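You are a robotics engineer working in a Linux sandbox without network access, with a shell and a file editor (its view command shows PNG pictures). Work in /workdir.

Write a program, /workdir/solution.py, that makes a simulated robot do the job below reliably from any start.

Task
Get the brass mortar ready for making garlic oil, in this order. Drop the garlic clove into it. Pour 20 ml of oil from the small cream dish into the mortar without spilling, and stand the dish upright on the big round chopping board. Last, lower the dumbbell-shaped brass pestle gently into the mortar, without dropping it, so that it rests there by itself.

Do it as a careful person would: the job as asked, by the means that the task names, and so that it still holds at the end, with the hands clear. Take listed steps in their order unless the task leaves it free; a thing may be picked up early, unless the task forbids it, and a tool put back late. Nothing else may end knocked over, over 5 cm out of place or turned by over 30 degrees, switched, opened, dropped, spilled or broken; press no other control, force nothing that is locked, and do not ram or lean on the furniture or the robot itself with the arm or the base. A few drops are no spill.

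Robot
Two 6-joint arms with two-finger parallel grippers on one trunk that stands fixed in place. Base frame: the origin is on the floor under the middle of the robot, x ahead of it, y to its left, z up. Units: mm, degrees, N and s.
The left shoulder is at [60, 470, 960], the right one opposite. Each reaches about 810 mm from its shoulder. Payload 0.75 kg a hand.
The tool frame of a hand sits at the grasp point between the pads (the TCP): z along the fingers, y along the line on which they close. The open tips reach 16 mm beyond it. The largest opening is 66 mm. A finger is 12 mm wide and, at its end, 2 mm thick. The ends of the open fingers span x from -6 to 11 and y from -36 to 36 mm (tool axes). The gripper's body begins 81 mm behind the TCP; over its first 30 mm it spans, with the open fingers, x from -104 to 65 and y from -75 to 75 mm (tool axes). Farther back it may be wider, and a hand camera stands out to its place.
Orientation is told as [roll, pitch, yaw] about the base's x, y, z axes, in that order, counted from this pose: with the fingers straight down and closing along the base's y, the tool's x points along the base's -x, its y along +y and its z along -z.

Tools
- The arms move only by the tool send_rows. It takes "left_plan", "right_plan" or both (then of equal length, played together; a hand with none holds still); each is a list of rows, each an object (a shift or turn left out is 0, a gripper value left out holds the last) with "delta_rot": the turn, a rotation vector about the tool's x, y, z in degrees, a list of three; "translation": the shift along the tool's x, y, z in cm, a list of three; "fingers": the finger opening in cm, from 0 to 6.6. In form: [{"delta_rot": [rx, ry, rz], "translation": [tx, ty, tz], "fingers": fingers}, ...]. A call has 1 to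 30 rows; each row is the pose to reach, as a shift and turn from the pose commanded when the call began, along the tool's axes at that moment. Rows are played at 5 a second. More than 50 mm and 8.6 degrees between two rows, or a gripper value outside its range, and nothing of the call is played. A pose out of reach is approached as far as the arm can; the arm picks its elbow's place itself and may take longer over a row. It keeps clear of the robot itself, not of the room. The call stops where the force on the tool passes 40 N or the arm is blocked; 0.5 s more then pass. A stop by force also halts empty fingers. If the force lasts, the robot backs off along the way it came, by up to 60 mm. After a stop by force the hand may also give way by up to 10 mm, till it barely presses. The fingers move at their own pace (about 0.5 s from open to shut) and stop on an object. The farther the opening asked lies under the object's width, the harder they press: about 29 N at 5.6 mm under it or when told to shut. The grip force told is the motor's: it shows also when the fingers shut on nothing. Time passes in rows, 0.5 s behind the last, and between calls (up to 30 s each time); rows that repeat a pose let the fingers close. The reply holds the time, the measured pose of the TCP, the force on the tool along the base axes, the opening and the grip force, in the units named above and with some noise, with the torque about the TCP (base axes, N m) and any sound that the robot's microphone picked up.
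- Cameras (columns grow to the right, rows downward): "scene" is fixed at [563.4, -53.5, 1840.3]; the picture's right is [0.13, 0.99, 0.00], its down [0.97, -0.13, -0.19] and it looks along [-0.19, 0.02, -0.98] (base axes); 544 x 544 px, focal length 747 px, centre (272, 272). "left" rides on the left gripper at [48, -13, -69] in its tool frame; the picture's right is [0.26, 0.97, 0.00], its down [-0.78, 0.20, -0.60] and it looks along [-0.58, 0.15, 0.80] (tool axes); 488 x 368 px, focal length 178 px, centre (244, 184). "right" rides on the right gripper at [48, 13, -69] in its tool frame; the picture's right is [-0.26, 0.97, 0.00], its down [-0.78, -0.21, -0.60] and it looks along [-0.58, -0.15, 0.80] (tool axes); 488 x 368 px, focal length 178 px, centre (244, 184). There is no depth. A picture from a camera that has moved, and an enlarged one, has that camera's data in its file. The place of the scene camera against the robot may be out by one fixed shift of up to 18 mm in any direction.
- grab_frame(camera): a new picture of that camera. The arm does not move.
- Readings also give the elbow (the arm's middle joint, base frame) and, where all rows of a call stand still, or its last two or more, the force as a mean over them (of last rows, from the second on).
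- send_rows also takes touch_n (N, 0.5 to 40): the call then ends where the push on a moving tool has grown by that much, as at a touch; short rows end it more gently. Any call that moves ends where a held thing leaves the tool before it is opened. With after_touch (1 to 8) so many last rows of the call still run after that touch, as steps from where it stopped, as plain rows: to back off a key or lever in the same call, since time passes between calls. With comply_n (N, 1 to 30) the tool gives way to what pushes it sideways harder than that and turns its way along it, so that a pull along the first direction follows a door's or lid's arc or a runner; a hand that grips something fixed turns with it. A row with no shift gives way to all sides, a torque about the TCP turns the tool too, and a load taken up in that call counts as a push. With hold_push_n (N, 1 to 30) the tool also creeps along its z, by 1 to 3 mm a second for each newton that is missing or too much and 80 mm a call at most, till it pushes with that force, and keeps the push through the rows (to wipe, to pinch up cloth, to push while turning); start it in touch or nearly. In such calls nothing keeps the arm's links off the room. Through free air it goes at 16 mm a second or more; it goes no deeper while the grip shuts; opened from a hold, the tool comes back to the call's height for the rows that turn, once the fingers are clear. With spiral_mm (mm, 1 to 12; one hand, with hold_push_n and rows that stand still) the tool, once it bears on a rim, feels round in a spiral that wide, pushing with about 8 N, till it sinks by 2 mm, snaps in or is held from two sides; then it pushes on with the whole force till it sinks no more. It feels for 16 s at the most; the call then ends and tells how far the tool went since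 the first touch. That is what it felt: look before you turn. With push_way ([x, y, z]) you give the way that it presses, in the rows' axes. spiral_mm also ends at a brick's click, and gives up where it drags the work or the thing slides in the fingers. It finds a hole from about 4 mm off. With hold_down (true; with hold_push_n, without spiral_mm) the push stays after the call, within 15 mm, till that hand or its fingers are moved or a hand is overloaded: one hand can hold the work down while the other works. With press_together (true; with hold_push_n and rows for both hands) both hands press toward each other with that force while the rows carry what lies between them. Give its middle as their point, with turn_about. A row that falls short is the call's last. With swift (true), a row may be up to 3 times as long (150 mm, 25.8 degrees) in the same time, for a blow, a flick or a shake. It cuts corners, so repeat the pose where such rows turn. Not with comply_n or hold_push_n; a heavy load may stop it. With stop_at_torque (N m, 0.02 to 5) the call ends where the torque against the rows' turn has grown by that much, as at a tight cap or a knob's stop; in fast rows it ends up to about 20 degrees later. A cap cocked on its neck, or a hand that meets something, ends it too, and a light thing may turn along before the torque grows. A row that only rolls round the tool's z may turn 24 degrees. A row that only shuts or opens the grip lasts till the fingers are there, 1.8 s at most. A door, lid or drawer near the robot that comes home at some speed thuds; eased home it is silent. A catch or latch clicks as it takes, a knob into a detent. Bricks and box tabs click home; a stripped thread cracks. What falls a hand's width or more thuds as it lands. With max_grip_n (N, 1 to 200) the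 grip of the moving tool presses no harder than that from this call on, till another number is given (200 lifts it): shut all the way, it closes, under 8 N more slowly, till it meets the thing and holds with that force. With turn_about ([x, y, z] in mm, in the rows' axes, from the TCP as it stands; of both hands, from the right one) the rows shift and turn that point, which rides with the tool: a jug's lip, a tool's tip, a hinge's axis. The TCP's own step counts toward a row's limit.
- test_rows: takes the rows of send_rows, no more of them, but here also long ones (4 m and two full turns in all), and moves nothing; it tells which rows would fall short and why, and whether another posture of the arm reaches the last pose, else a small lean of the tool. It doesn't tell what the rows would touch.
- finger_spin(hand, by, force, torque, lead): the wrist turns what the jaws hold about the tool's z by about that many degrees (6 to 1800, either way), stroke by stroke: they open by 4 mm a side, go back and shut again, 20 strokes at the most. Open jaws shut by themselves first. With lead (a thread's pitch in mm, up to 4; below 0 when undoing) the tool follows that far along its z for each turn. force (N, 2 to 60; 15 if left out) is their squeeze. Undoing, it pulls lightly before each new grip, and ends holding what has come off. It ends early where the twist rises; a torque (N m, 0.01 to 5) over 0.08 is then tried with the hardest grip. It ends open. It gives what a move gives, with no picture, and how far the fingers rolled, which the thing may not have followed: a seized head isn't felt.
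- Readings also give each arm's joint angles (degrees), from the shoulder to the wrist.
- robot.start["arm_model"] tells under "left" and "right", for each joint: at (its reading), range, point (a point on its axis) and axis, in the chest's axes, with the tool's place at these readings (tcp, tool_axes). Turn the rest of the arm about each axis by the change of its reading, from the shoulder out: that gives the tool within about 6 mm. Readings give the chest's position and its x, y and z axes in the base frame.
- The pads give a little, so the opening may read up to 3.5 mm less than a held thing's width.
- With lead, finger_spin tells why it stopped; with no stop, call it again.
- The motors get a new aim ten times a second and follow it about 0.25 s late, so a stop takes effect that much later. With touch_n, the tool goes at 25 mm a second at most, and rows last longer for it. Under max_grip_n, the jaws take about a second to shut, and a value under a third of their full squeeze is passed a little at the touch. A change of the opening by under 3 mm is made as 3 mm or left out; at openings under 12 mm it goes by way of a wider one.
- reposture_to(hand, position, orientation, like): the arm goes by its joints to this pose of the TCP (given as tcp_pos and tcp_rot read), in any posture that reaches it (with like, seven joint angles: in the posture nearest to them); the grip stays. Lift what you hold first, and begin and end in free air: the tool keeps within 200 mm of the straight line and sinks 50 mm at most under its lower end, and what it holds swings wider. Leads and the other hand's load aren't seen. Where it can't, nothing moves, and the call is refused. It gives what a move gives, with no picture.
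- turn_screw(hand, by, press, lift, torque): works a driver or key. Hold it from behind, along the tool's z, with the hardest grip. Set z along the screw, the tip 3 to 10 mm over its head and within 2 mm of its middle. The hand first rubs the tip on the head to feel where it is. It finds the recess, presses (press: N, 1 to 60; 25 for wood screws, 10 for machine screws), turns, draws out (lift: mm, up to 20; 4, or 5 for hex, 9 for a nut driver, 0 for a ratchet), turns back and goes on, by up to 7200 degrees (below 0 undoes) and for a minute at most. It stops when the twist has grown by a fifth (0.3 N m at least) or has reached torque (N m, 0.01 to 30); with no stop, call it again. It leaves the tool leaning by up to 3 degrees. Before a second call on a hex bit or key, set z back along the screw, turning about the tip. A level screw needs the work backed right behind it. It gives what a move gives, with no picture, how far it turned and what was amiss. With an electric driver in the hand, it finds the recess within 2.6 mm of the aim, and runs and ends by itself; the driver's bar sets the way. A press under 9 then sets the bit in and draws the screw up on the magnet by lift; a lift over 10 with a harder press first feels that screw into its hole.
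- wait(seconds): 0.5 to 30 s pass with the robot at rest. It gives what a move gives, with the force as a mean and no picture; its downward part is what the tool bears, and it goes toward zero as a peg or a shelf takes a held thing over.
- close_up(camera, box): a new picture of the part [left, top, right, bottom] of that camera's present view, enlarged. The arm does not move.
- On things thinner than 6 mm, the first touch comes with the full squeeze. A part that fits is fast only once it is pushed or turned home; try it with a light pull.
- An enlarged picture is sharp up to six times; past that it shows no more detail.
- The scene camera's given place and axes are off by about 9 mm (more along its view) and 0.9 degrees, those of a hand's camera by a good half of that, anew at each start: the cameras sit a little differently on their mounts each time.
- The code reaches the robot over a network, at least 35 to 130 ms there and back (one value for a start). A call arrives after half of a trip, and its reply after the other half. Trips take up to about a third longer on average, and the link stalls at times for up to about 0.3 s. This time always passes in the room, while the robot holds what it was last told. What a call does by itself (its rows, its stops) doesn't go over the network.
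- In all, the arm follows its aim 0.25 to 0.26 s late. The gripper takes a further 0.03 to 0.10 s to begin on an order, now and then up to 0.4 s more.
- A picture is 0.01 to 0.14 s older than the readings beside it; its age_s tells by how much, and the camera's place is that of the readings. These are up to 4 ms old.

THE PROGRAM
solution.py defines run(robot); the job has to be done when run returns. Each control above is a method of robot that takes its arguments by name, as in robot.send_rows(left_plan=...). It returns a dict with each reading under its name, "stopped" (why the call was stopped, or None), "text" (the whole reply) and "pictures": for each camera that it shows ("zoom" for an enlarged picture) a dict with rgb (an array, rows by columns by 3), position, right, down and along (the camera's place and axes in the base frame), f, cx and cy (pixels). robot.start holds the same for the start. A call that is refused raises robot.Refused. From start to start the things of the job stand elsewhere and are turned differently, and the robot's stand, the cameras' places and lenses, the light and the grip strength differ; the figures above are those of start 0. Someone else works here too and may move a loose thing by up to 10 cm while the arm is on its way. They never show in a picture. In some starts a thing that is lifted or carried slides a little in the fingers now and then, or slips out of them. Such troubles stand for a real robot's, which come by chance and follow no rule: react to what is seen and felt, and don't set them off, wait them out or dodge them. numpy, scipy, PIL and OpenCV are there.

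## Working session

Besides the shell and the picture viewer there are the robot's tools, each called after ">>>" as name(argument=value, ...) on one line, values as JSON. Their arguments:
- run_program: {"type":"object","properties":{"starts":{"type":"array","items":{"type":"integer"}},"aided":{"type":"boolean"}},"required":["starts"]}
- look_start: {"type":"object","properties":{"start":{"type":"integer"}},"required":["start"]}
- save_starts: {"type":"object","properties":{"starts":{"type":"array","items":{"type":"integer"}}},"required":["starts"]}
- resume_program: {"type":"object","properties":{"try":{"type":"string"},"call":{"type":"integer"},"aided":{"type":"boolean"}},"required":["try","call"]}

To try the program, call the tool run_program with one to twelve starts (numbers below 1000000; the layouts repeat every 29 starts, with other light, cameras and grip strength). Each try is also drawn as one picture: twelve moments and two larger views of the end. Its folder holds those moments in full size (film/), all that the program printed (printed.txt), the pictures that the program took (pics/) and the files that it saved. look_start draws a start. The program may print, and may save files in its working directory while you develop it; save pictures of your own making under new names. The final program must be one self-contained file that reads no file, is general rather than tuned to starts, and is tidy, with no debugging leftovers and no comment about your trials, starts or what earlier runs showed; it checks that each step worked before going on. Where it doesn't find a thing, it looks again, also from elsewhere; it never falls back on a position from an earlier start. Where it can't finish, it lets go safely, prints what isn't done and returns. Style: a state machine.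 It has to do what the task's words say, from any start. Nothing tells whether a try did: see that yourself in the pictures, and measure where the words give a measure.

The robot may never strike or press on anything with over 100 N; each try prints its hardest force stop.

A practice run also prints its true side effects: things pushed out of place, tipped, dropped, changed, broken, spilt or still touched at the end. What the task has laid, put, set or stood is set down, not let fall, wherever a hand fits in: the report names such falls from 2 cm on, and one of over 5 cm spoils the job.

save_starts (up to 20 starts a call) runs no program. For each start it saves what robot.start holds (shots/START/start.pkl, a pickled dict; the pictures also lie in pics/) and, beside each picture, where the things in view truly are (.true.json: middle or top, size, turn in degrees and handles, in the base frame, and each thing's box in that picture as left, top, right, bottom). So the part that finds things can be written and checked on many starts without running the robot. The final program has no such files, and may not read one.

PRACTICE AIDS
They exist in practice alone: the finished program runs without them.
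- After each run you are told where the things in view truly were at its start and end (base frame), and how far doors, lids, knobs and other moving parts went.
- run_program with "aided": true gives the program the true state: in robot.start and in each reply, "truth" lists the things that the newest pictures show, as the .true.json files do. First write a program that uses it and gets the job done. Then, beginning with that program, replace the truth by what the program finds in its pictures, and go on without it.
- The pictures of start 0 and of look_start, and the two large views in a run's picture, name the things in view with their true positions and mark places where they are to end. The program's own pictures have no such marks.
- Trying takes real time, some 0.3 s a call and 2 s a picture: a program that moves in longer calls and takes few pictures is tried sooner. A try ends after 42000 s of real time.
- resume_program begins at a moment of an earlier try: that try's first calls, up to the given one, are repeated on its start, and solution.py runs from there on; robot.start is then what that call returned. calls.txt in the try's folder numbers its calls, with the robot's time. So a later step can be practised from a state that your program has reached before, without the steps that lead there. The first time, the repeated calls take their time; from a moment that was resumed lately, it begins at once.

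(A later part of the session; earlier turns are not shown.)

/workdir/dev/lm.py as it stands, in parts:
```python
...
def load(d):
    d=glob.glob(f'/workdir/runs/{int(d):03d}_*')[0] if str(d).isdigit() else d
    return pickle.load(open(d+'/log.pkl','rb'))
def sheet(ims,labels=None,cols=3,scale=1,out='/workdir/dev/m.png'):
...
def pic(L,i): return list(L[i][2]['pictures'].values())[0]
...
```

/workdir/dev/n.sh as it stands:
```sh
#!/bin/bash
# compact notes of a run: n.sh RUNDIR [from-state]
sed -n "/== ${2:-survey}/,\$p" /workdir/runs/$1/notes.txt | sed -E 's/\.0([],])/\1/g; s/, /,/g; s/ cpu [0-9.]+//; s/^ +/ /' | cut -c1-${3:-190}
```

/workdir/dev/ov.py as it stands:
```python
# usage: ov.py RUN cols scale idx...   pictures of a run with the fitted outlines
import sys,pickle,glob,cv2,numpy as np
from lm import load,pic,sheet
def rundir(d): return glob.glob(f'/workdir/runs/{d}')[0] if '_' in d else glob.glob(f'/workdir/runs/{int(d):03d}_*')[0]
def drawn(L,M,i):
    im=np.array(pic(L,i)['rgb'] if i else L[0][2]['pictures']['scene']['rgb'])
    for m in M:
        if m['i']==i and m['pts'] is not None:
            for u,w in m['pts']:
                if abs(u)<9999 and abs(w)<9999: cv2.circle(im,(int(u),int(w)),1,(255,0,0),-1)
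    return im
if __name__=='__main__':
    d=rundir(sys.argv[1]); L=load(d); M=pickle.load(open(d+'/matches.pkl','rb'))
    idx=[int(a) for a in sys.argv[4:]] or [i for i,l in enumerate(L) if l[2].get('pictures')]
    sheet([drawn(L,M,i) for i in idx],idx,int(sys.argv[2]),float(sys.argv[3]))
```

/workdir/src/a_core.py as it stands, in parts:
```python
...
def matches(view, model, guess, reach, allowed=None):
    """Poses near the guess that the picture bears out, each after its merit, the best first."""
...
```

```bash
cd /workdir/dev; ./n.sh 008_start0 pick_clove | head -22; ./n.sh 008_start1 pick_clove | head -20; cat > ov2.py <<'E'
# usage: ov2.py NAME cols scale rundir...   all enlarged pictures in which NAME was sought
import sys,pickle
from ov import *
ims=[];lab=[]
for r in sys.argv[4:]:
    d=rundir(r); L=load(d); M=pickle.load(open(d+'/matches.pkl','rb'))
    for i in sorted({m['i'] for m in M if m['name']==sys.argv[1] and L[m['i']][1].get('camera')!='scene'}):
        ims.append(drawn(L,M,i)); lab.append(f"{r[4:]} #{i} {max(m.get('merit',0) for m in M if m['i']==i):.2f}")
sheet(ims,lab,int(sys.argv[2]),float(sys.argv[3]))
E
python3 ov2.py clove 5 0.7 008_start0 008_start1
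```

```text
== pick_clove
 #11 l n10 d [-148.9,41.2,127.1] -> [419.7,139.6,1027.4] [-0.3,-10.5,-42.3] F [2.6,-2.7,6.8] op 66.0 0.0 q [42,19,72,0,79,0]  t 5.9
 cal left [-6.66,-2.37,1.66] 0.75
 ? #13 board reach 60 merit [0.52] [531.2,29.1,855] moved [13.6,-23.1,5] tilt 0.06
 ? #14 board reach 12 merit [0.54] [531.2,29.2,854.5] moved [0.1,0.1,-0.4] tilt 0.07
 ? #15 clove reach 168.0 merit [0.81,0.73] [613.1,-91.3,878.8] moved [82,-120.5,-0.1] tilt 0.03
 ? #16 clove reach 12 merit [0.27] [608.1,-89,878.6] moved [-4.9,2.3,-0.2] tilt 0.08
 ? #17 clove reach 12 merit [0.75] [428.3,64.2,879.7] moved [2.3,-1.4,-0.1] tilt 0.44
 #18 l n8 d [-15.7,-31.7,72.7] -> [420,95.8,959.5] [0.1,-25,-74.7] F [2.5,-1.9,7.1] op 66.0 0.0 q [41,20,86,17,54,-41]  t 9.3
 ? #19 clove reach 30 merit [0.77] [430.3,63.8,879.4] moved [2,-0.5,-0.3] tilt 0.3
 ? #20 clove reach 12 merit [0.83] [431.9,62.7,878.8] moved [1.5,-1.1,-0.6] tilt 0.6
 #21 l n6 d [-0.7,2.2,47] -> [427.2,81.4,912.7] [-0.1,-24.8,-73.1] F [-12,11.1,1.9] op 50.1 0.0 q [42,26,86,17,48,-40]  t 11.3
 #22 l n1 d [-6.1,-1,-2.2] -> [428.2,75.9,916.8] [0.1,-25.2,-73] F [-12.9,12.4,-2] op 50.1 0.1 q [42,26,85,17,48,-40]  t 12.1
 ? #23 clove reach 12 merit [0.83] [433.1,61,877.1] moved [1.2,-1.7,-1.7] tilt 0.57
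 #24 l n4 d [-0.3,0.4,31.6] -> [431.8,64.3,887.8] [-0.1,-24.7,-76.8] F [-12.5,12.4,1.5] op 50.1 0.0 q [43,31,83,19,48,-45]  t 13.6
 #25 l n1 d [-1.6,0.5,0.2] -> [433.1,61.9,888.3] [0,-25,-77.1] F [-14.2,13,0.6] op 50.1 0.2 q [43,31,82,19,48,-45]  t 14.3
 ? #26 clove reach 12 merit [0.28,0.2] [429.4,54,875.7] moved [-3.7,-7,-1.3] tilt 0.23
 ? #27 clove reach 140.0 merit [0.8] [434.5,-75.4,876.4] moved [1.4,-136.4,-0.7] tilt 0.17
 ? #28 clove reach 12 merit [0.52] [430.6,-68.6,875.9] moved [-3.8,6.8,-0.5] tilt 0.25
Traceback (most recent call last):
 File "solution.py",line 1090,in run
 try: _run(r)
== pick_clove
 #9 l n10 d [-223.4,64,126.1] -> [490.6,166.9,1021.7] [-0.4,-9.4,-34.9] F [-21.8,13,-8.4] op 65.9 0.0 q [35,28,57,0,85,0]  t 6.8
 cal left [1.07,-4.22,1.79] 0.74
 ? #11 board reach 60 merit [0.6] [577.9,83.9,852.3] moved [-23.5,-9.1,2.3] tilt 3.71
 ? #12 board reach 12 merit [0.63] [578.1,84,852.3] moved [0.2,0.1,-0] tilt 3.81
 ? #13 clove reach 168.0 merit [0.8,0.46] [480.9,119.5,880] moved [-106.6,29.3,1] tilt 0.18
 ? #14 clove reach 12 merit [0.71] [482.6,118.6,878.7] moved [1.7,-0.9,-1.3] tilt 0.31
 #15 l n9 d [15.7,-23,62.2] -> [478.2,150,945.6] [-4.5,-25.4,-70.9] F [18.1,-10.3,1.6] op 65.9 0.0 q [30,25,81,23,60,-51]  t 11.0
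 ? #16 clove reach 30 merit [0.81] [487.8,114.8,877.6] moved [5.2,-3.8,-1.1] tilt 0.33
 ? #17 clove reach 12 merit [0.86] [488.1,113.5,876.3] moved [0.2,-1.3,-1.3] tilt 0.95
 #18 l n5 d [-7.6,0.7,37.9] -> [481.9,131.4,927.5] [-3.4,-26.8,-70.9] F [-15.8,10.9,-1.7] op 50.0 0.0 q [32,27,81,24,55,-51]  t 13.2
 #19 l n2 d [1.9,1.1,13.3] -> [483.8,127.5,914.8] [-4,-26.2,-70.6] F [-16.8,11.1,-1.8] op 50.0 0.1 q [32,29,80,24,54,-51]  t 14.2
 ? #20 clove reach 12 merit [0.78] [487.1,115.6,877.8] moved [-1,2.1,1.6] tilt 0.12
 #21 l n3 d [2.1,1.1,27.7] -> [486.5,117.4,889.6] [-4.2,-25.8,-70.5] F [-15.9,11.1,1] op 50.0 0.1 q [33,32,79,24,52,-51]  t 15.7
 ? #22 clove reach 12 merit [0.35,0.18,0.15] [487.6,113.5,877.5] moved [0.5,-2.1,-0.3] tilt 0.64
 ? #23 clove reach 140.0 merit [0.59,0.59,0.59,0.53,0.45] [380.9,59.9,878.4] moved [-106.2,-55.7,0.6] tilt 0.25
 ? #24 clove reach 12 merit [0.68,0.6] [385.4,46.9,878.5] moved [4.5,-13,0.1] tilt 0.3
Traceback (most recent call last):
 File "solution.py",line 1090,in run
 try: _run(r)
```

View /workdir/dev/m.png

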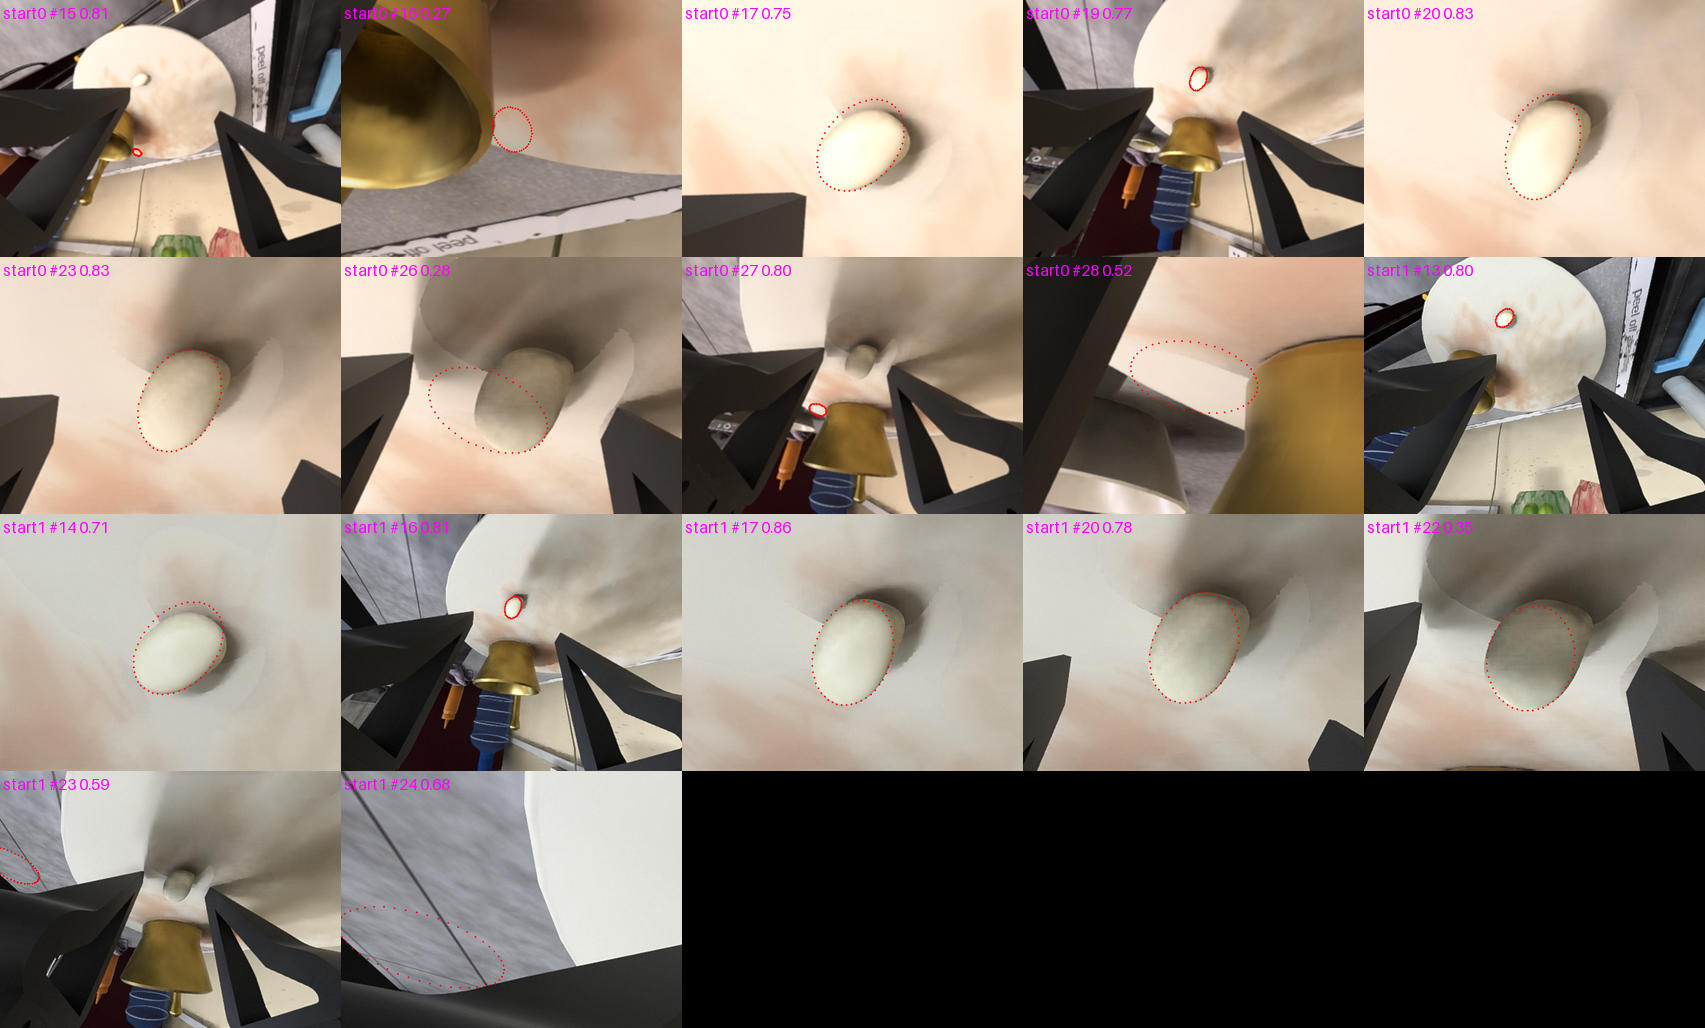

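```bash
cd /workdir/dev; python3 - <<'E'
from lm import *
import cv2
ims=[]
def ch(im):
    r,g,b=cv2.split(cv2.GaussianBlur(im.astype(np.float32),(0,0),1.2)+10)
    c=np.log(g)-.6*np.log(r)-.4*np.log(b)
    return np.repeat(np.clip(128+(c-np.median(c))*2500,0,255).astype(np.uint8)[...,None],3,2)
for r,idx in(('008_start0',(15,17,20,26)),('008_start1',(13,14,22,23)),('005_start3',(18,19)),('005_start5',(18,19)),('005_start7',(18,19)),('005_start13',(18,19)),('005_start4',(18,19))):
    L=load('/workdir/runs/'+r)
    for i in idx: im=pic(L,i)['rgb']; ims+=[im,ch(im)]
sheet(ims,None,6,.62)
E
```

```text
(no output)
```

View /workdir/dev/m.png

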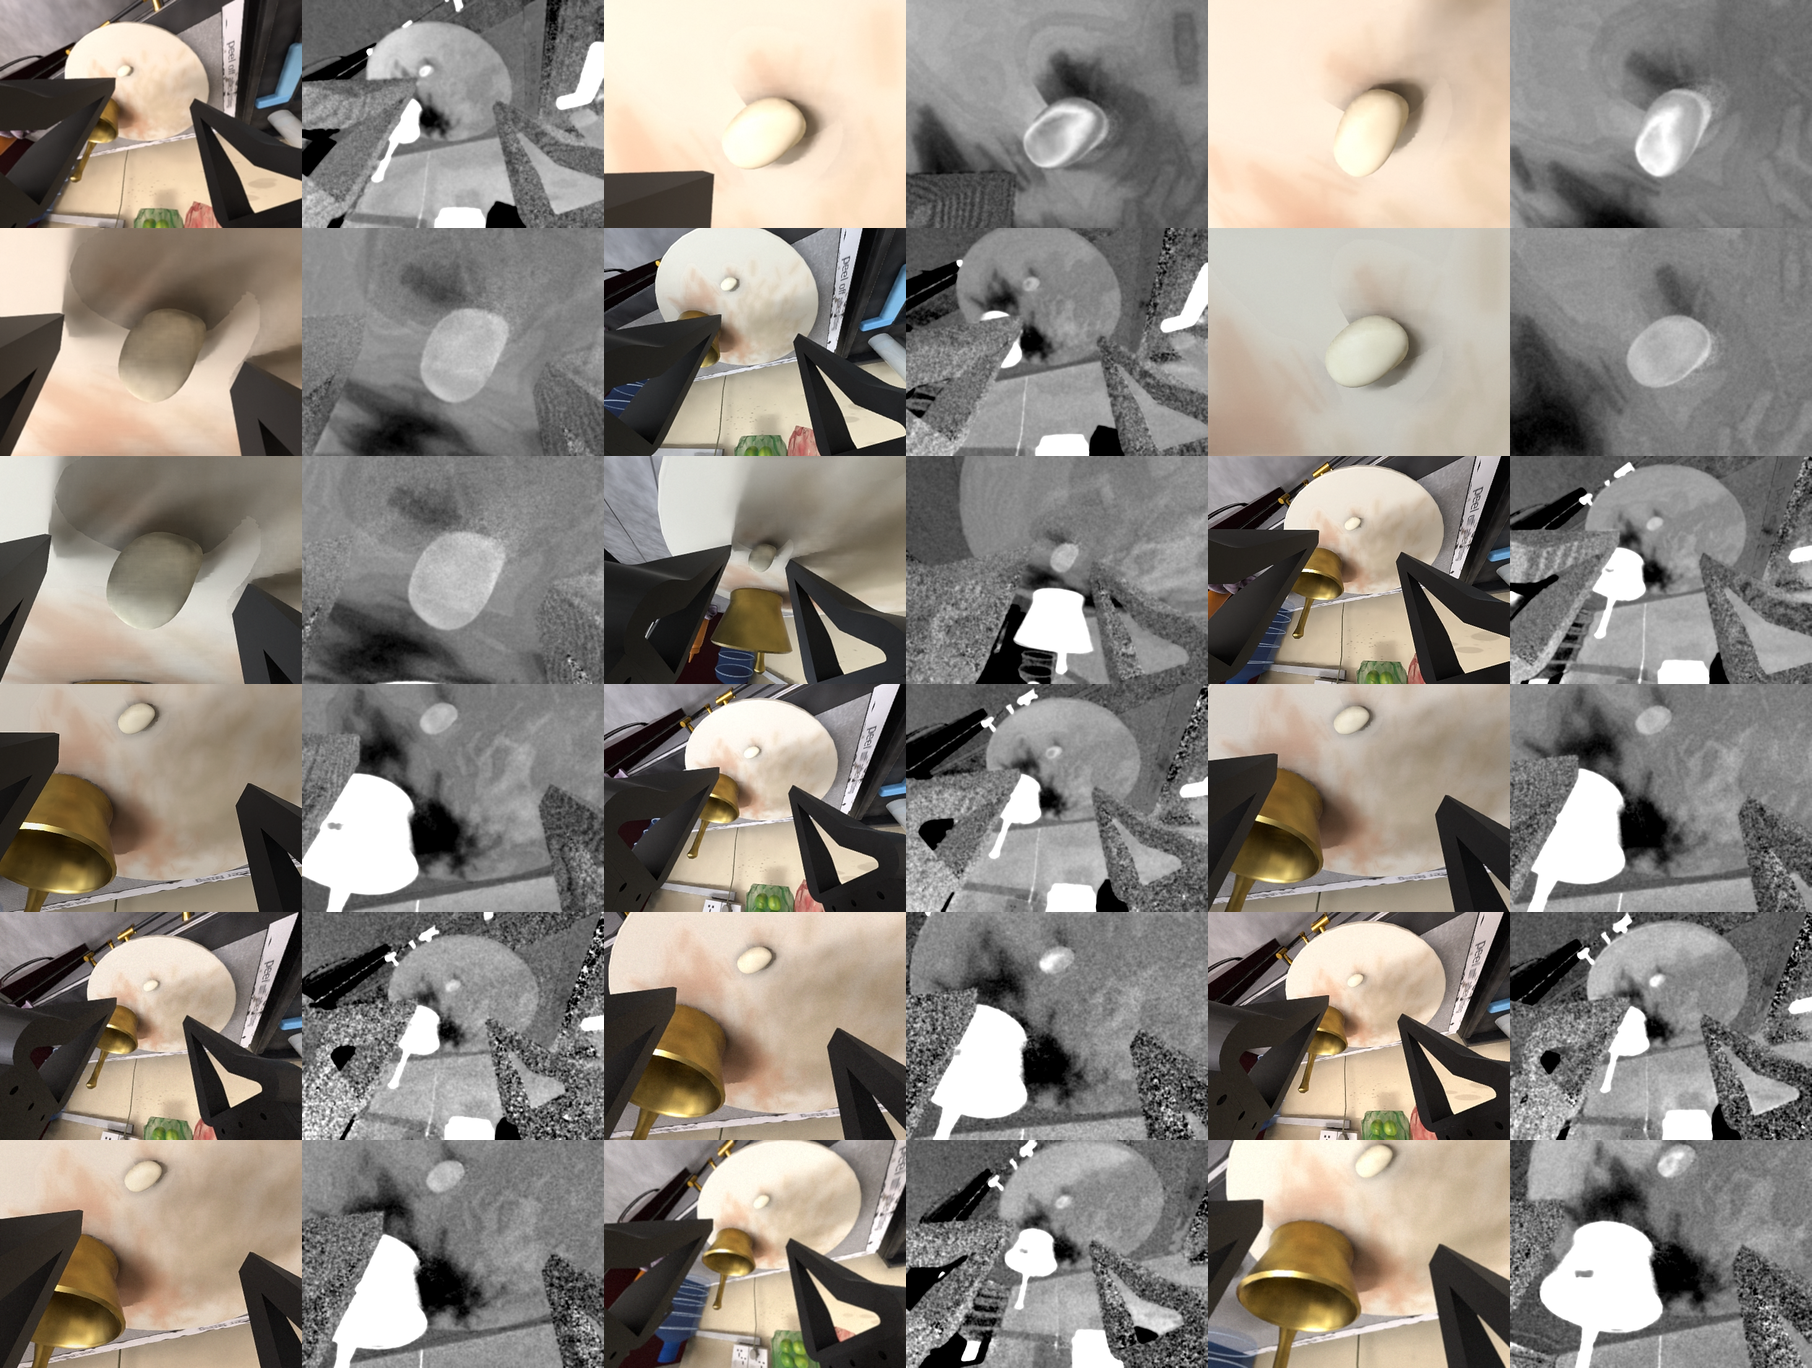

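```bash
cd /workdir && ls && cat build.sh && wc -l src/* dev/*.py && cat src/a_core.py
```

```text
build.sh
dev
pics
runs
shots
solution.py
src
start0
#!/bin/bash
# usage: build.sh [extra dev files]   (no argument: final program)
cd /workdir
cat src/*.py "$@" > solution.py
python3 -c "import ast;ast.parse(open('solution.py').read())"
  523 src/a_core.py
  156 src/b_arm.py
  373 src/c_job.py
   54 dev/e1.py
   25 dev/fing.py
   15 dev/fing2.py
   38 dev/fing3.py
   31 dev/fing4.py
   65 dev/fit0.py
   21 dev/fit1.py
   49 dev/lib0.py
   26 dev/lm.py
   21 dev/mont.py
   36 dev/oil0.py
   44 dev/oil1.py
   41 dev/oil2.py
   35 dev/oil3.py
   15 dev/ov.py
    9 dev/ov2.py
   35 dev/prof.py
   45 dev/shapes.py
   15 dev/t_scene.py
   10 dev/table.py
   41 dev/trace.py
 1723 total
"""Gets a mortar ready for garlic oil: clove in, 20 ml of oil in, dish on the board, pestle in.

Things are found by fitting their known outlines to the pictures. The hands' readings are some
degrees off, so every grasp and every set-down is aimed by the camera of the hand that does it.
The oil is measured from the line where it meets the dish's wall. Units: mm, degrees, N, ml.
"""
import itertools
import math
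from dataclasses import dataclass, replace

import cv2
import numpy as np
from scipy.ndimage import gaussian_filter1d
from scipy.spatial.transform import Rotation

UP = np.array([0.0, 0.0, 1.0])
FINGERS_DOWN = np.diag([-1.0, 1.0, -1.0])


# ---------------------------------------------------------------------------------- geometry

def unit(v):
    v = np.asarray(v, float)
    return v / np.maximum(np.linalg.norm(v, axis=-1, keepdims=True), 1e-9)


def turn(vector):
    """Rotation matrix of a rotation vector in degrees."""
    return Rotation.from_rotvec(np.asarray(vector, float), degrees=True).as_matrix()


def turn_vector(matrix):
    return Rotation.from_matrix(matrix).as_rotvec(degrees=True)


def angle_between(a, b):
    return math.degrees(math.acos(np.clip(unit(a) @ unit(b), -1, 1)))


def aligning(a, b):
    """Smallest rotation that takes direction a to direction b."""
    return turn(unit(np.cross(a, b)) * angle_between(a, b))


def heading(azimuth):
    a = np.radians(azimuth)
    return np.stack([np.cos(a), np.sin(a), np.zeros_like(a)], -1)


def azimuth_of(v):
    return math.degrees(math.atan2(v[1], v[0]))


def wrapped(angle, period=360.0):
    return (angle + period / 2) % period - period / 2


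def flat_distance(a, b):
    return np.linalg.norm((np.asarray(a) - b)[..., :2], axis=-1)


def leaning(azimuth, lean, roll=0.0):
    """Tool axes with the fingers leaning from straight down toward an azimuth."""
    return turn(UP * azimuth) @ turn([0, -lean, 0]) @ FINGERS_DOWN @ turn([0, 0, roll])


def grid(xs, ys, zs):
    return np.array(list(itertools.product(xs, ys, zs)), float)


def steps(reach, step):
    count = int(reach // step)
    return np.arange(-count, count + 1) * float(step)


class Pose:
    """A place p and axes R."""

    def __init__(self, p=(0, 0, 0), R=None):
        self.p = np.array(p, float)
        self.R = np.eye(3) if R is None else np.array(R, float)

    def __matmul__(self, other):
        return Pose(self.outer(other.p), self.R @ other.R)

    def inverse(self):
        return Pose(-self.p @ self.R, self.R.T)

    def outer(self, points):
        return np.asarray(points, float) @ self.R.T + self.p

    def inner(self, points):
        return (np.asarray(points, float) - self.p) @ self.R

    def shifted(self, shift):
        return Pose(self.p + shift, self.R)

    def turned(self, rotation, pivot):
        return Pose(pivot + rotation @ (self.p - pivot), rotation @ self.R)

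    def toward(self, other, share):
        rotation = turn(turn_vector(other.R @ self.R.T) * share)
        return Pose(self.p + (other.p - self.p) * share, rotation @ self.R)

    def upright(self):
        return Pose(self.p, aligning(self.axis, UP) @ self.R)

    @property
    def axis(self):
        return self.R[:, 2]


# ------------------------------------------------------------------------------------ shapes
# outline(eye) gives points of the outline seen from eye, and their outward normals square to
# the line of sight, all in the shape's own frame.

def square_to_sight(points, tangents, outward, eye):
    normals = unit(np.cross(points - eye, tangents))
    return normals * np.sign(np.sum(normals * outward, -1))[:, None]


def ring(radius, height, count):
    out = heading(np.arange(count) * 360.0 / count)
    return out * radius + UP * height, np.cross(UP, out), out


class Revolved:
    """A turned solid, from (radius, height) pairs, bottom to top."""

    def __init__(self, profile, spacing):
        self.profile = np.array(profile, float)
        self.spacing = spacing
        self.radius, self.height = self.profile.max(0)
        self.levels = np.linspace(0, self.height, 60)
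        self.radii = np.interp(self.levels, self.profile[:, 1], self.profile[:, 0])

    def hides(self, eye, points):
        """Whether the lines of sight through the points meet the solid."""
        sight = points - eye
        rise = np.where(np.abs(sight[:, 2:]) < 1e-6, 1e-6, sight[:, 2:])
        share = (self.levels - eye[2]) / rise
        spread = np.hypot(eye[0] + share * sight[:, :1], eye[1] + share * sight[:, 1:2])
        return np.any((spread < self.radii) & (share > 0), 1)

    def outline(self, eye):
        corners = np.vstack([[0, 0], self.profile, [0, self.height]])
        runs = np.diff(corners, axis=0)
        faces = unit(runs[:, ::-1] * [1, -1])
        away, bearing = math.hypot(eye[0], eye[1]), azimuth_of(eye)
        parts = []
        for k in range(1, len(corners) - 1):
            radius, height = corners[k]
            points, tangents, out = ring(radius, height, max(12, int(6.3 * radius / self.spacing)))
            sides = [out * face[0] + UP * face[1] for face in faces[k - 1:k + 1]]
            facing = [np.sum(side * (eye - points), 1) for side in sides]
            keep = facing[0] * facing[1] < 0
            parts.append((points[keep], tangents[keep], (sides[0] + sides[1])[keep]))
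            if faces[k][0] < 0.05:
                continue
            cosine = (radius - faces[k][1] * (eye[2] - height) / faces[k][0]) / max(away, 1e-6)
            if abs(cosine) < 1:
                count = max(1, round(np.linalg.norm(runs[k]) / self.spacing))
                along = corners[k] + np.outer((np.arange(count) + 0.5) / count, runs[k])
                for side in (-1, 1):
                    out = heading(bearing + side * math.degrees(math.acos(cosine)))
                    parts.append((along[:, :1] * out + along[:, 1:] * UP,
                                  np.tile(runs[k][0] * out + runs[k][1] * UP, (count, 1)),
                                  np.tile(faces[k][0] * out + faces[k][1] * UP, (count, 1))))
        points, tangents, outward = (np.vstack(column) for column in zip(*parts))
        normals = square_to_sight(points, tangents, outward, eye)
        free = ~self.hides(eye, points + normals)
        return points[free], normals[free]


class Ellipsoid:
    def __init__(self, half_axes):
        self.half_axes = np.array(half_axes, float)

    def outline(self, eye):
        eye = eye / self.half_axes
        distance = np.linalg.norm(eye)
        points = ring(math.sqrt(1 - distance ** -2), 1 / distance, 48)[0] @ aligning(UP, eye).T
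        return points * self.half_axes, unit(points / self.half_axes)


class Edges:
    """Straight edges, each given as start, end and outward direction."""

    def __init__(self, edges, count):
        start, end, outward = (np.repeat(np.array(column, float), count, 0) for column in zip(*edges))
        share = np.tile((np.arange(count) + 0.5) / count, len(edges))[:, None]
        self.points, self.tangents, self.outward = start + (end - start) * share, end - start, outward

    def outline(self, eye):
        return self.points, square_to_sight(self.points, self.tangents, self.outward, eye)


class Faceted:
    """A cone of flat facets, from its rim at height zero down to its foot."""

    def __init__(self, rim_radius, foot_radius, depth, sides):
        rim, foot = ring(rim_radius, 0, sides)[0], ring(foot_radius, -depth, sides)[0]
        next_rim, next_foot = np.roll(rim, -1, 0), np.roll(foot, -1, 0)
        self.rim, self.faces = rim, np.cross(next_rim - rim, rim - foot)
        self.edges = Edges(list(zip(rim, next_rim, unit(self.faces) + UP))
                           + list(zip(foot, next_foot, unit(self.faces) - UP))
                           + list(zip(rim, foot, self.faces + np.roll(self.faces, 1, 0))), 8)

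    def outline(self, eye):
        facing = np.sum(self.faces * (eye - self.rim), 1) > 0
        keep = np.repeat(np.concatenate([~facing, facing, facing != np.roll(facing, 1)]), 8)
        points, normals = self.edges.outline(eye)
        return points[keep], normals[keep]


def fingertips(opening):
    """The edges of both open fingers that a hand's camera sees, in the tool frame."""
    edges = []
    for side in (-1, 1):
        far, near, top, far_root, near_root = (
            (x, side * (opening / 2 + y), z) for x, y, z in
            ((-1.9, 0.1, 15), (8.3, 0.6, 16), (8.3, -0.8, 16), (-9.7, 2, -10), (13.7, 10, -10)))
        edges += [(far, near, (0, -side, 1)), (far, far_root, (-1, -side, 0)),
                  (top, near_root, (1, side, 0))]
    return Edges(edges, 12)


def finger_hulls(opening):
    """For each finger, points that enclose it, in the tool frame."""
    corners = np.array([(-3, -1, 17), (9.5, -1, 17), (9.5, 3, 17), (-3, 3, 17),
                        (-27, 2, -64), (23, 2, -55), (23, 31, -50), (-27, 90, -64)])
    return [(corners + [0, opening / 2, 0]) * [1, side, 1] for side in (-1, 1)]


# ------------------------------------------------------------------------------------ vision

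class View:
    """A picture with its camera, and channels that can be read at points in space."""

    def __init__(self, picture, correction=Pose()):
        self.eye = correction.outer(picture["position"])
        self.axes = np.array([picture[k] for k in ("right", "down", "along")]) @ correction.R.T
        self.focal = float(picture["f"])
        self.centre = np.array([picture["cx"], picture["cy"]], float)
        self.rgb = np.asarray(picture["rgb"])
        self.size = np.array(self.rgb.shape[1::-1])
        smooth = cv2.GaussianBlur(self.rgb.astype(np.float32), (0, 0), 0.7)
        red, green, blue = cv2.split(smooth)
        light, white = np.log(smooth.mean(2) + 40), np.log(blue + 40)
        hue = green / (red + 1)
        gold = np.clip(np.log((red + green + 20) / (2 * blue + 20)) * 3.5 - 0.5, 0, 1)
        gold *= np.clip((hue - 0.5) * 10, 0, 1) * np.clip((1.15 - hue) * 10, 0, 1)
        pale = np.clip((white - np.percentile(white, 90)) * 4 + 2.6, 0, 1)
        self.channels = {"light": light, "dark": -light, "white": white, "yellow": -white,
                         "gold": gold, "pale": pale}

    def pixels(self, points):
        local = (np.asarray(points, float) - self.eye) @ self.axes.T
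        return self.centre + self.focal * local[..., :2] / np.maximum(local[..., 2:], 1.0)

    def read(self, channel, points):
        """Values at the points; NaN outside the picture and where it is masked."""
        uv = np.clip(self.pixels(points) - 0.5, -9, 9999).astype(np.float32).reshape(-1, 2)
        count = len(uv)
        uv = np.resize(uv, (count // 1024 + 1, 1024, 2))
        values = cv2.remap(self.channels[channel], uv, None, cv2.INTER_LINEAR,
                           borderMode=cv2.BORDER_CONSTANT, borderValue=math.nan)
        return values.ravel()[:count].reshape(np.shape(points)[:-1])

    def mask(self, points):
        """Blanks out the convex hull of the points."""
        hull = cv2.convexHull(np.clip(self.pixels(points), -20000, 20000).astype(np.int32))
        covered = cv2.fillConvexPoly(np.zeros(self.rgb.shape[:2], np.uint8), hull, 1) > 0
        for values in self.channels.values():
            values[covered] = math.nan

    def outline(self, shape, pose):
        points, normals = shape.outline(pose.inner(self.eye))
        return pose.outer(points), normals @ pose.R.T

    def edges(self, channel, points, normals, width, either_way=False):
        """Offsets along the normals at which the channel falls most steeply, and the falls."""
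        pixel = np.median(np.linalg.norm(points - self.eye, axis=1)) / self.focal
        step = max(width / 12, pixel / 2)
        offsets = steps(width + 4 * step, step)
        values = self.read(channel, points[:, None] + normals[:, None] * offsets[:, None])
        fall = -gaussian_filter1d(values, 1.3, axis=1, order=1, mode="nearest", truncate=2.5) * 4
        seen = ~np.isnan(fall[:, len(offsets) // 2])
        fall = np.nan_to_num(np.abs(fall) if either_way else fall)
        best = np.argmax((fall * np.exp(-0.5 * (offsets / width) ** 2))[:, 3:-3], 1) + 3
        before, peak, after = (fall[np.arange(len(best)), best + k] for k in (-1, 0, 1))
        between = np.clip(0.5 * (before - after) / np.minimum(before - 2 * peak + after, -1e-9), -1, 1)
        return offsets[best] + between * step, np.where(seen, peak, math.nan)


def robust_solve(rows, targets, scale, prior_rows, prior_targets):
    """Least squares in which targets far beyond scale count little."""
    solution = np.zeros(rows.shape[1])
    for loosening in (4, 2, 1, 1, 1):
        weights = 1 / (1 + ((targets - rows @ solution) / (scale * loosening)) ** 2) / scale
        solution = np.linalg.lstsq(np.vstack([rows * weights[:, None], prior_rows]),
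                                   np.concatenate([targets * weights, prior_targets]), rcond=None)[0]
    return solution


@dataclass(frozen=True, eq=False)
class Model:
    """How a thing shows: its shape, the channel that falls at its outline, and how clearly."""
    name: str
    shape: object
    channel: str
    least_fall: float
    tolerance: float
    step: float
    enough: float
    either_way: bool = False
    spins: tuple = (0,)
    marks: tuple = ()
    filling: str = ""
    shift_sd: tuple = (40, 40, 15)
    turn_sd: tuple = (4, 4, 90)


@dataclass
class Fit:
    pose: Pose
    agreement: float
    seen: float


def refine(view, model, pose, widths, prior):
    """Pulls a model onto the picture's edges; its sds tell how firmly the prior pose holds it."""
    stiffness = np.diag(3 / np.concatenate([model.shift_sd, np.radians(model.turn_sd)]))
    for width in widths:
        points, normals = view.outline(model.shape, pose)
        if len(points) < 8:
            return Fit(pose, 0.0, 0.0)
        offsets, falls = view.edges(model.channel, points, normals, width, model.either_way)
        found = falls > model.least_fall
        rows = np.hstack([normals, np.cross(points - pose.p, normals)])
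        back = np.concatenate([prior.p - pose.p, np.radians(turn_vector(prior.R @ pose.R.T))])
        change = robust_solve(rows[found], offsets[found], max(width / 5, model.tolerance / 2),
                              stiffness, stiffness @ back)
        pose = Pose(pose.p + change[:3], turn(np.degrees(change[3:])) @ pose.R)
    close = max(model.tolerance, 0.7 * np.linalg.norm(pose.p - view.eye) / view.focal)
    agreeing = found & (np.abs(offsets - rows @ change) < close)
    seen = ~np.isnan(falls)
    return Fit(pose, agreeing.sum() / max(seen.sum(), 1), seen.mean())


def seen_mean(values):
    """The mean of each row without its NaNs, marked down where few values are left."""
    return np.nansum(values, 1) / np.maximum(np.sum(~np.isnan(values), 1), 0.45 * values.shape[1])


def likeness(view, model, pose, shifts):
    """For each shift of the pose, how well the picture's contrasts match the model, up to 1."""
    points, normals = view.outline(model.shape, pose)
    if len(points) < 8:
        return np.zeros(len(shifts))
    thinned = slice(None, None, len(points) // 48 + 1)
    points, margin = points[thinned], normals[thinned] * model.step
    pairs = [(model.channel, points - margin, points + margin, 3 * model.least_fall, model.either_way)]
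    pairs += [(channel, pose.outer(inside), pose.outer(outside), 0.3, False)
              for channel, inside, outside in model.marks]
    scores = []
    for channel, inside, outside, softness, either_way in pairs:
        gain = view.read(channel, inside + shifts[:, None]) - view.read(channel, outside + shifts[:, None])
        gain = np.tanh((np.abs(gain) if either_way else gain) / softness)
        scores.append(seen_mean(gain))
    if not model.filling:
        return np.mean(scores, 0)
    return np.mean(scores, 0) * seen_mean(view.read(model.filling, points - 2 * margin + shifts[:, None])) ** 2


def candidates(view, model, guess, reach, count, allowed=None):
    """The likeliest poses within reach of the guess, on the level it stands on."""
    half = min(reach, 20 * model.step)
    tile = grid(steps(half, model.step), steps(half, model.step), [0])
    centres = steps(reach + half - 1, 2 * half)
    found = []
    for centre in grid(centres, centres, [0]):
        shifts = tile[np.linalg.norm(tile + centre, axis=1) <= reach]
        if allowed:
            shifts = shifts[allowed(guess.outer(shifts + centre))]
        for spin in model.spins if len(shifts) else ():
            pose = guess @ Pose(centre, turn(UP * spin))
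            scores = likeness(view, model, pose, shifts @ guess.R.T)
            found.append((scores.max(), pose.shifted(guess.R @ shifts[np.argmax(scores)])))
    return sorted(found, key=lambda entry: -entry[0])[:count]


def matches(view, model, guess, reach, allowed=None):
    """Poses near the guess that the picture bears out, each after its merit, the best first."""
    found = []
    for _, pose in candidates(view, model, guess, reach, 6, allowed):
        sight = unit(pose.p - view.eye)
        near = grid(*[steps(2 * model.step, model.step / 2)] * 2, [0])
        shifts = np.vstack([near + sight * depth for depth in steps(1.5 * model.shift_sd[2], model.step)])
        start = pose.shifted(shifts[np.argmax(likeness(view, model, pose, shifts))])
        for widths in ((2, 1.5, 1, 0.7, 0.5, 0.5, 0.5), (1, 0.7, 0.5, 0.5, 0.5)):
            fit = refine(view, model, start, np.array(widths) * model.step, pose)
            if fit.seen > 0.3 and angle_between(fit.pose.axis, guess.axis) < 3 * model.turn_sd[0]:
                found.append((fit.agreement * likeness(view, model, fit.pose, np.zeros((1, 3)))[0], fit.pose))
    distinct = []
    for merit, pose in sorted(found, key=lambda entry: -entry[0]):
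        if all(flat_distance(pose.p, other.p) > 8 * model.step for _, other in distinct):
            distinct.append((merit, pose))
    return distinct


def find(view, model, guess, reach, allowed=None):
    """The model's pose near the guess, or None where the picture does not show it."""
    return next((pose for merit, pose in matches(view, model, guess, reach, allowed)
                 if merit >= model.enough), None)


# ------------------------------------------------------------------------------------ things

COUNTER_TOP = 850.0
BOARD_RADIUS, BOARD_HEIGHT = 178.0, 16.0
MORTAR_RADIUS, MORTAR_HEIGHT, MORTAR_FLOOR = 62.0, 77.0, 16.0
DISH_RADIUS, DISH_FOOT, DISH_HEIGHT = 47.3, 28.0, 32.7
PESTLE_RADIUS, PESTLE_HEIGHT = 20.5, 168.0
CLOVE_SIZE = np.array([16.0, 9.5, 8.5])

BOARD = Model("board", Revolved([(176.4, 0), (177.8, 3), (177.8, 13), (175.7, 16)], 8), "light",
              least_fall=0.08, tolerance=1.2, step=6, enough=0.25)

MORTAR = Model("mortar", Revolved([(48.3, 0), (46.8, 5), (44.8, 15), (50.3, 35), (56, 55), (60.1, 70),
                                   (61.4, 74), (57.5, 77)], 4), "yellow",
               least_fall=0.06, tolerance=1.0, step=4, enough=0.35, filling="gold")

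PESTLE = Model("pestle", Revolved([(14, 0), (19.6, 4), (19.2, 12), (18.1, 25), (15.9, 40), (11.8, 58),
                                   (10.3, 80), (10.3, 135), (12.4, 147), (15.1, 157), (11.9, 164),
                                   (5.8, 168)], 3), "yellow",
               least_fall=0.05, tolerance=1.0, step=3, enough=0.45, filling="gold")

CLOVE = Model("clove", Ellipsoid(CLOVE_SIZE), "white", least_fall=0.02, tolerance=0.8, step=1.5,
              enough=0.45, either_way=True, spins=tuple(range(0, 180, 30)),
              filling="pale", shift_sd=(40, 40, 4), turn_sd=(3, 3, 90))

DISH = Model("dish", Faceted(DISH_RADIUS, DISH_FOOT, DISH_HEIGHT, 18), "white", least_fall=0.05,
             tolerance=0.5, step=3, enough=0.4, spins=(0, 10),
             marks=(("gold", ring(25, -14, 24)[0], ring(41, -5, 24)[0]),))

HELD_DISH = replace(DISH, least_fall=0.03, either_way=True, shift_sd=(5, 5, 5), turn_sd=(5, 5, 20))


# --------------------------------------------------------------------------------------- oil
# The inside of the dish is a cone with a flat floor; heights count from its rim.

WALL_RADIUS, WALL_SLOPE, FLOOR_HEIGHT, LIP_HEIGHT = 43.45, 0.595, -29.5, 1.3
LIP_RADIUS = WALL_RADIUS + WALL_SLOPE * LIP_HEIGHT


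@dataclass
class Oil:
    """The oil's surface in the dish's frame: the points whose part along up equals level."""
    up: np.ndarray
    level: float

    @classmethod
    def holding(cls, volume, up):
        levels = np.linspace(-45, 5, 101)
        return cls(up, np.interp(volume, [cls(up, level).volume for level in levels], levels))

    @classmethod
    def brimming(cls, up):
        return cls(up, LIP_HEIGHT * up[2] - LIP_RADIUS * math.hypot(up[0], up[1]))

    @property
    def volume(self):
        heights, thickness = np.linspace(FLOOR_HEIGHT, LIP_HEIGHT, 300, retstep=True)
        radii = WALL_RADIUS + WALL_SLOPE * heights
        slant = max(math.hypot(self.up[0], self.up[1]), 1e-4)
        angles = np.arccos(np.clip((heights * self.up[2] - self.level) / (slant * radii), -1, 1))
        areas = radii ** 2 * (angles - np.sin(2 * angles) / 2)
        return np.sum(areas[1:] + areas[:-1]) / 2 * thickness / 1000

    def shore(self, eye):
        """Visible points of the oil's edge, their normals, and how far a rise of 1 mm moves them."""
        out = heading(np.arange(0, 360, 2.0))
        foot = out * (WALL_RADIUS + WALL_SLOPE * FLOOR_HEIGHT) + UP * FLOOR_HEIGHT
        climb = out * WALL_SLOPE + UP
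        rise = (self.level - foot @ self.up) / (climb @ self.up)
        points = foot + climb * rise[:, None]
        faces = unit(UP * WALL_SLOPE - out)
        dry, uphill = rise < 0, unit(self.up * [1, 1, 0])
        overshoot = (foot[dry] @ self.up - self.level) / (uphill @ self.up)
        points[dry], faces[dry], climb[dry] = foot[dry] - uphill * overshoot[:, None], UP, uphill
        normals = square_to_sight(points, np.cross(self.up, faces), climb, eye)
        gain = np.sum(climb * normals, 1) / (climb @ self.up)
        crossing = points + (eye - points) * (LIP_HEIGHT - points[:, 2:]) / (eye[2] - points[:, 2:])
        free = np.hypot(crossing[:, 0], crossing[:, 1]) < LIP_RADIUS - 2.5
        return points[free], normals[free], gain[free]


def gauge(view, dish, volumes, slant_sd=3.0):
    """The oil that the dish is seen to hold, sought among the volumes; None if it is unclear."""
    eye, up = dish.inner(view.eye), dish.R.T @ UP

    def contrast(oil):
        points, normals, _ = oil.shore(eye)
        inside, outside = (view.read("yellow", dish.outer(points + normals * k)) for k in (-1, 1))
        return np.nansum(np.tanh((inside - outside) / 0.4))

    levels = np.arange(*(Oil.holding(volume, up).level for volume in volumes), 0.5)
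    oil = max((Oil(up, level) for level in levels), key=contrast)
    across = aligning(UP, up)[:, :2]
    stiffness = np.diag([0.01, 3 / math.radians(slant_sd), 3 / math.radians(slant_sd)])
    for width in (3, 2, 1.5, 1, 1, 0.7):
        points, normals, gain = oil.shore(eye)
        if len(points) < 30:
            return None
        offsets, falls = view.edges("yellow", dish.outer(points), normals @ dish.R.T, width)
        found = falls > 0.06
        rows = gain[:, None] * np.column_stack([np.ones(len(points)), -points @ across])
        change = robust_solve(rows[found], offsets[found], max(width / 5, 0.25),
                              stiffness, stiffness @ np.append(0, -oil.up @ across))
        oil = Oil(unit(oil.up + across @ change[1:]), oil.level + change[0])
    agreeing = found & (np.abs(offsets - rows @ change) < 0.6)
    return oil if agreeing.sum() > max(35, 0.65 * np.sum(~np.isnan(falls))) else None
```

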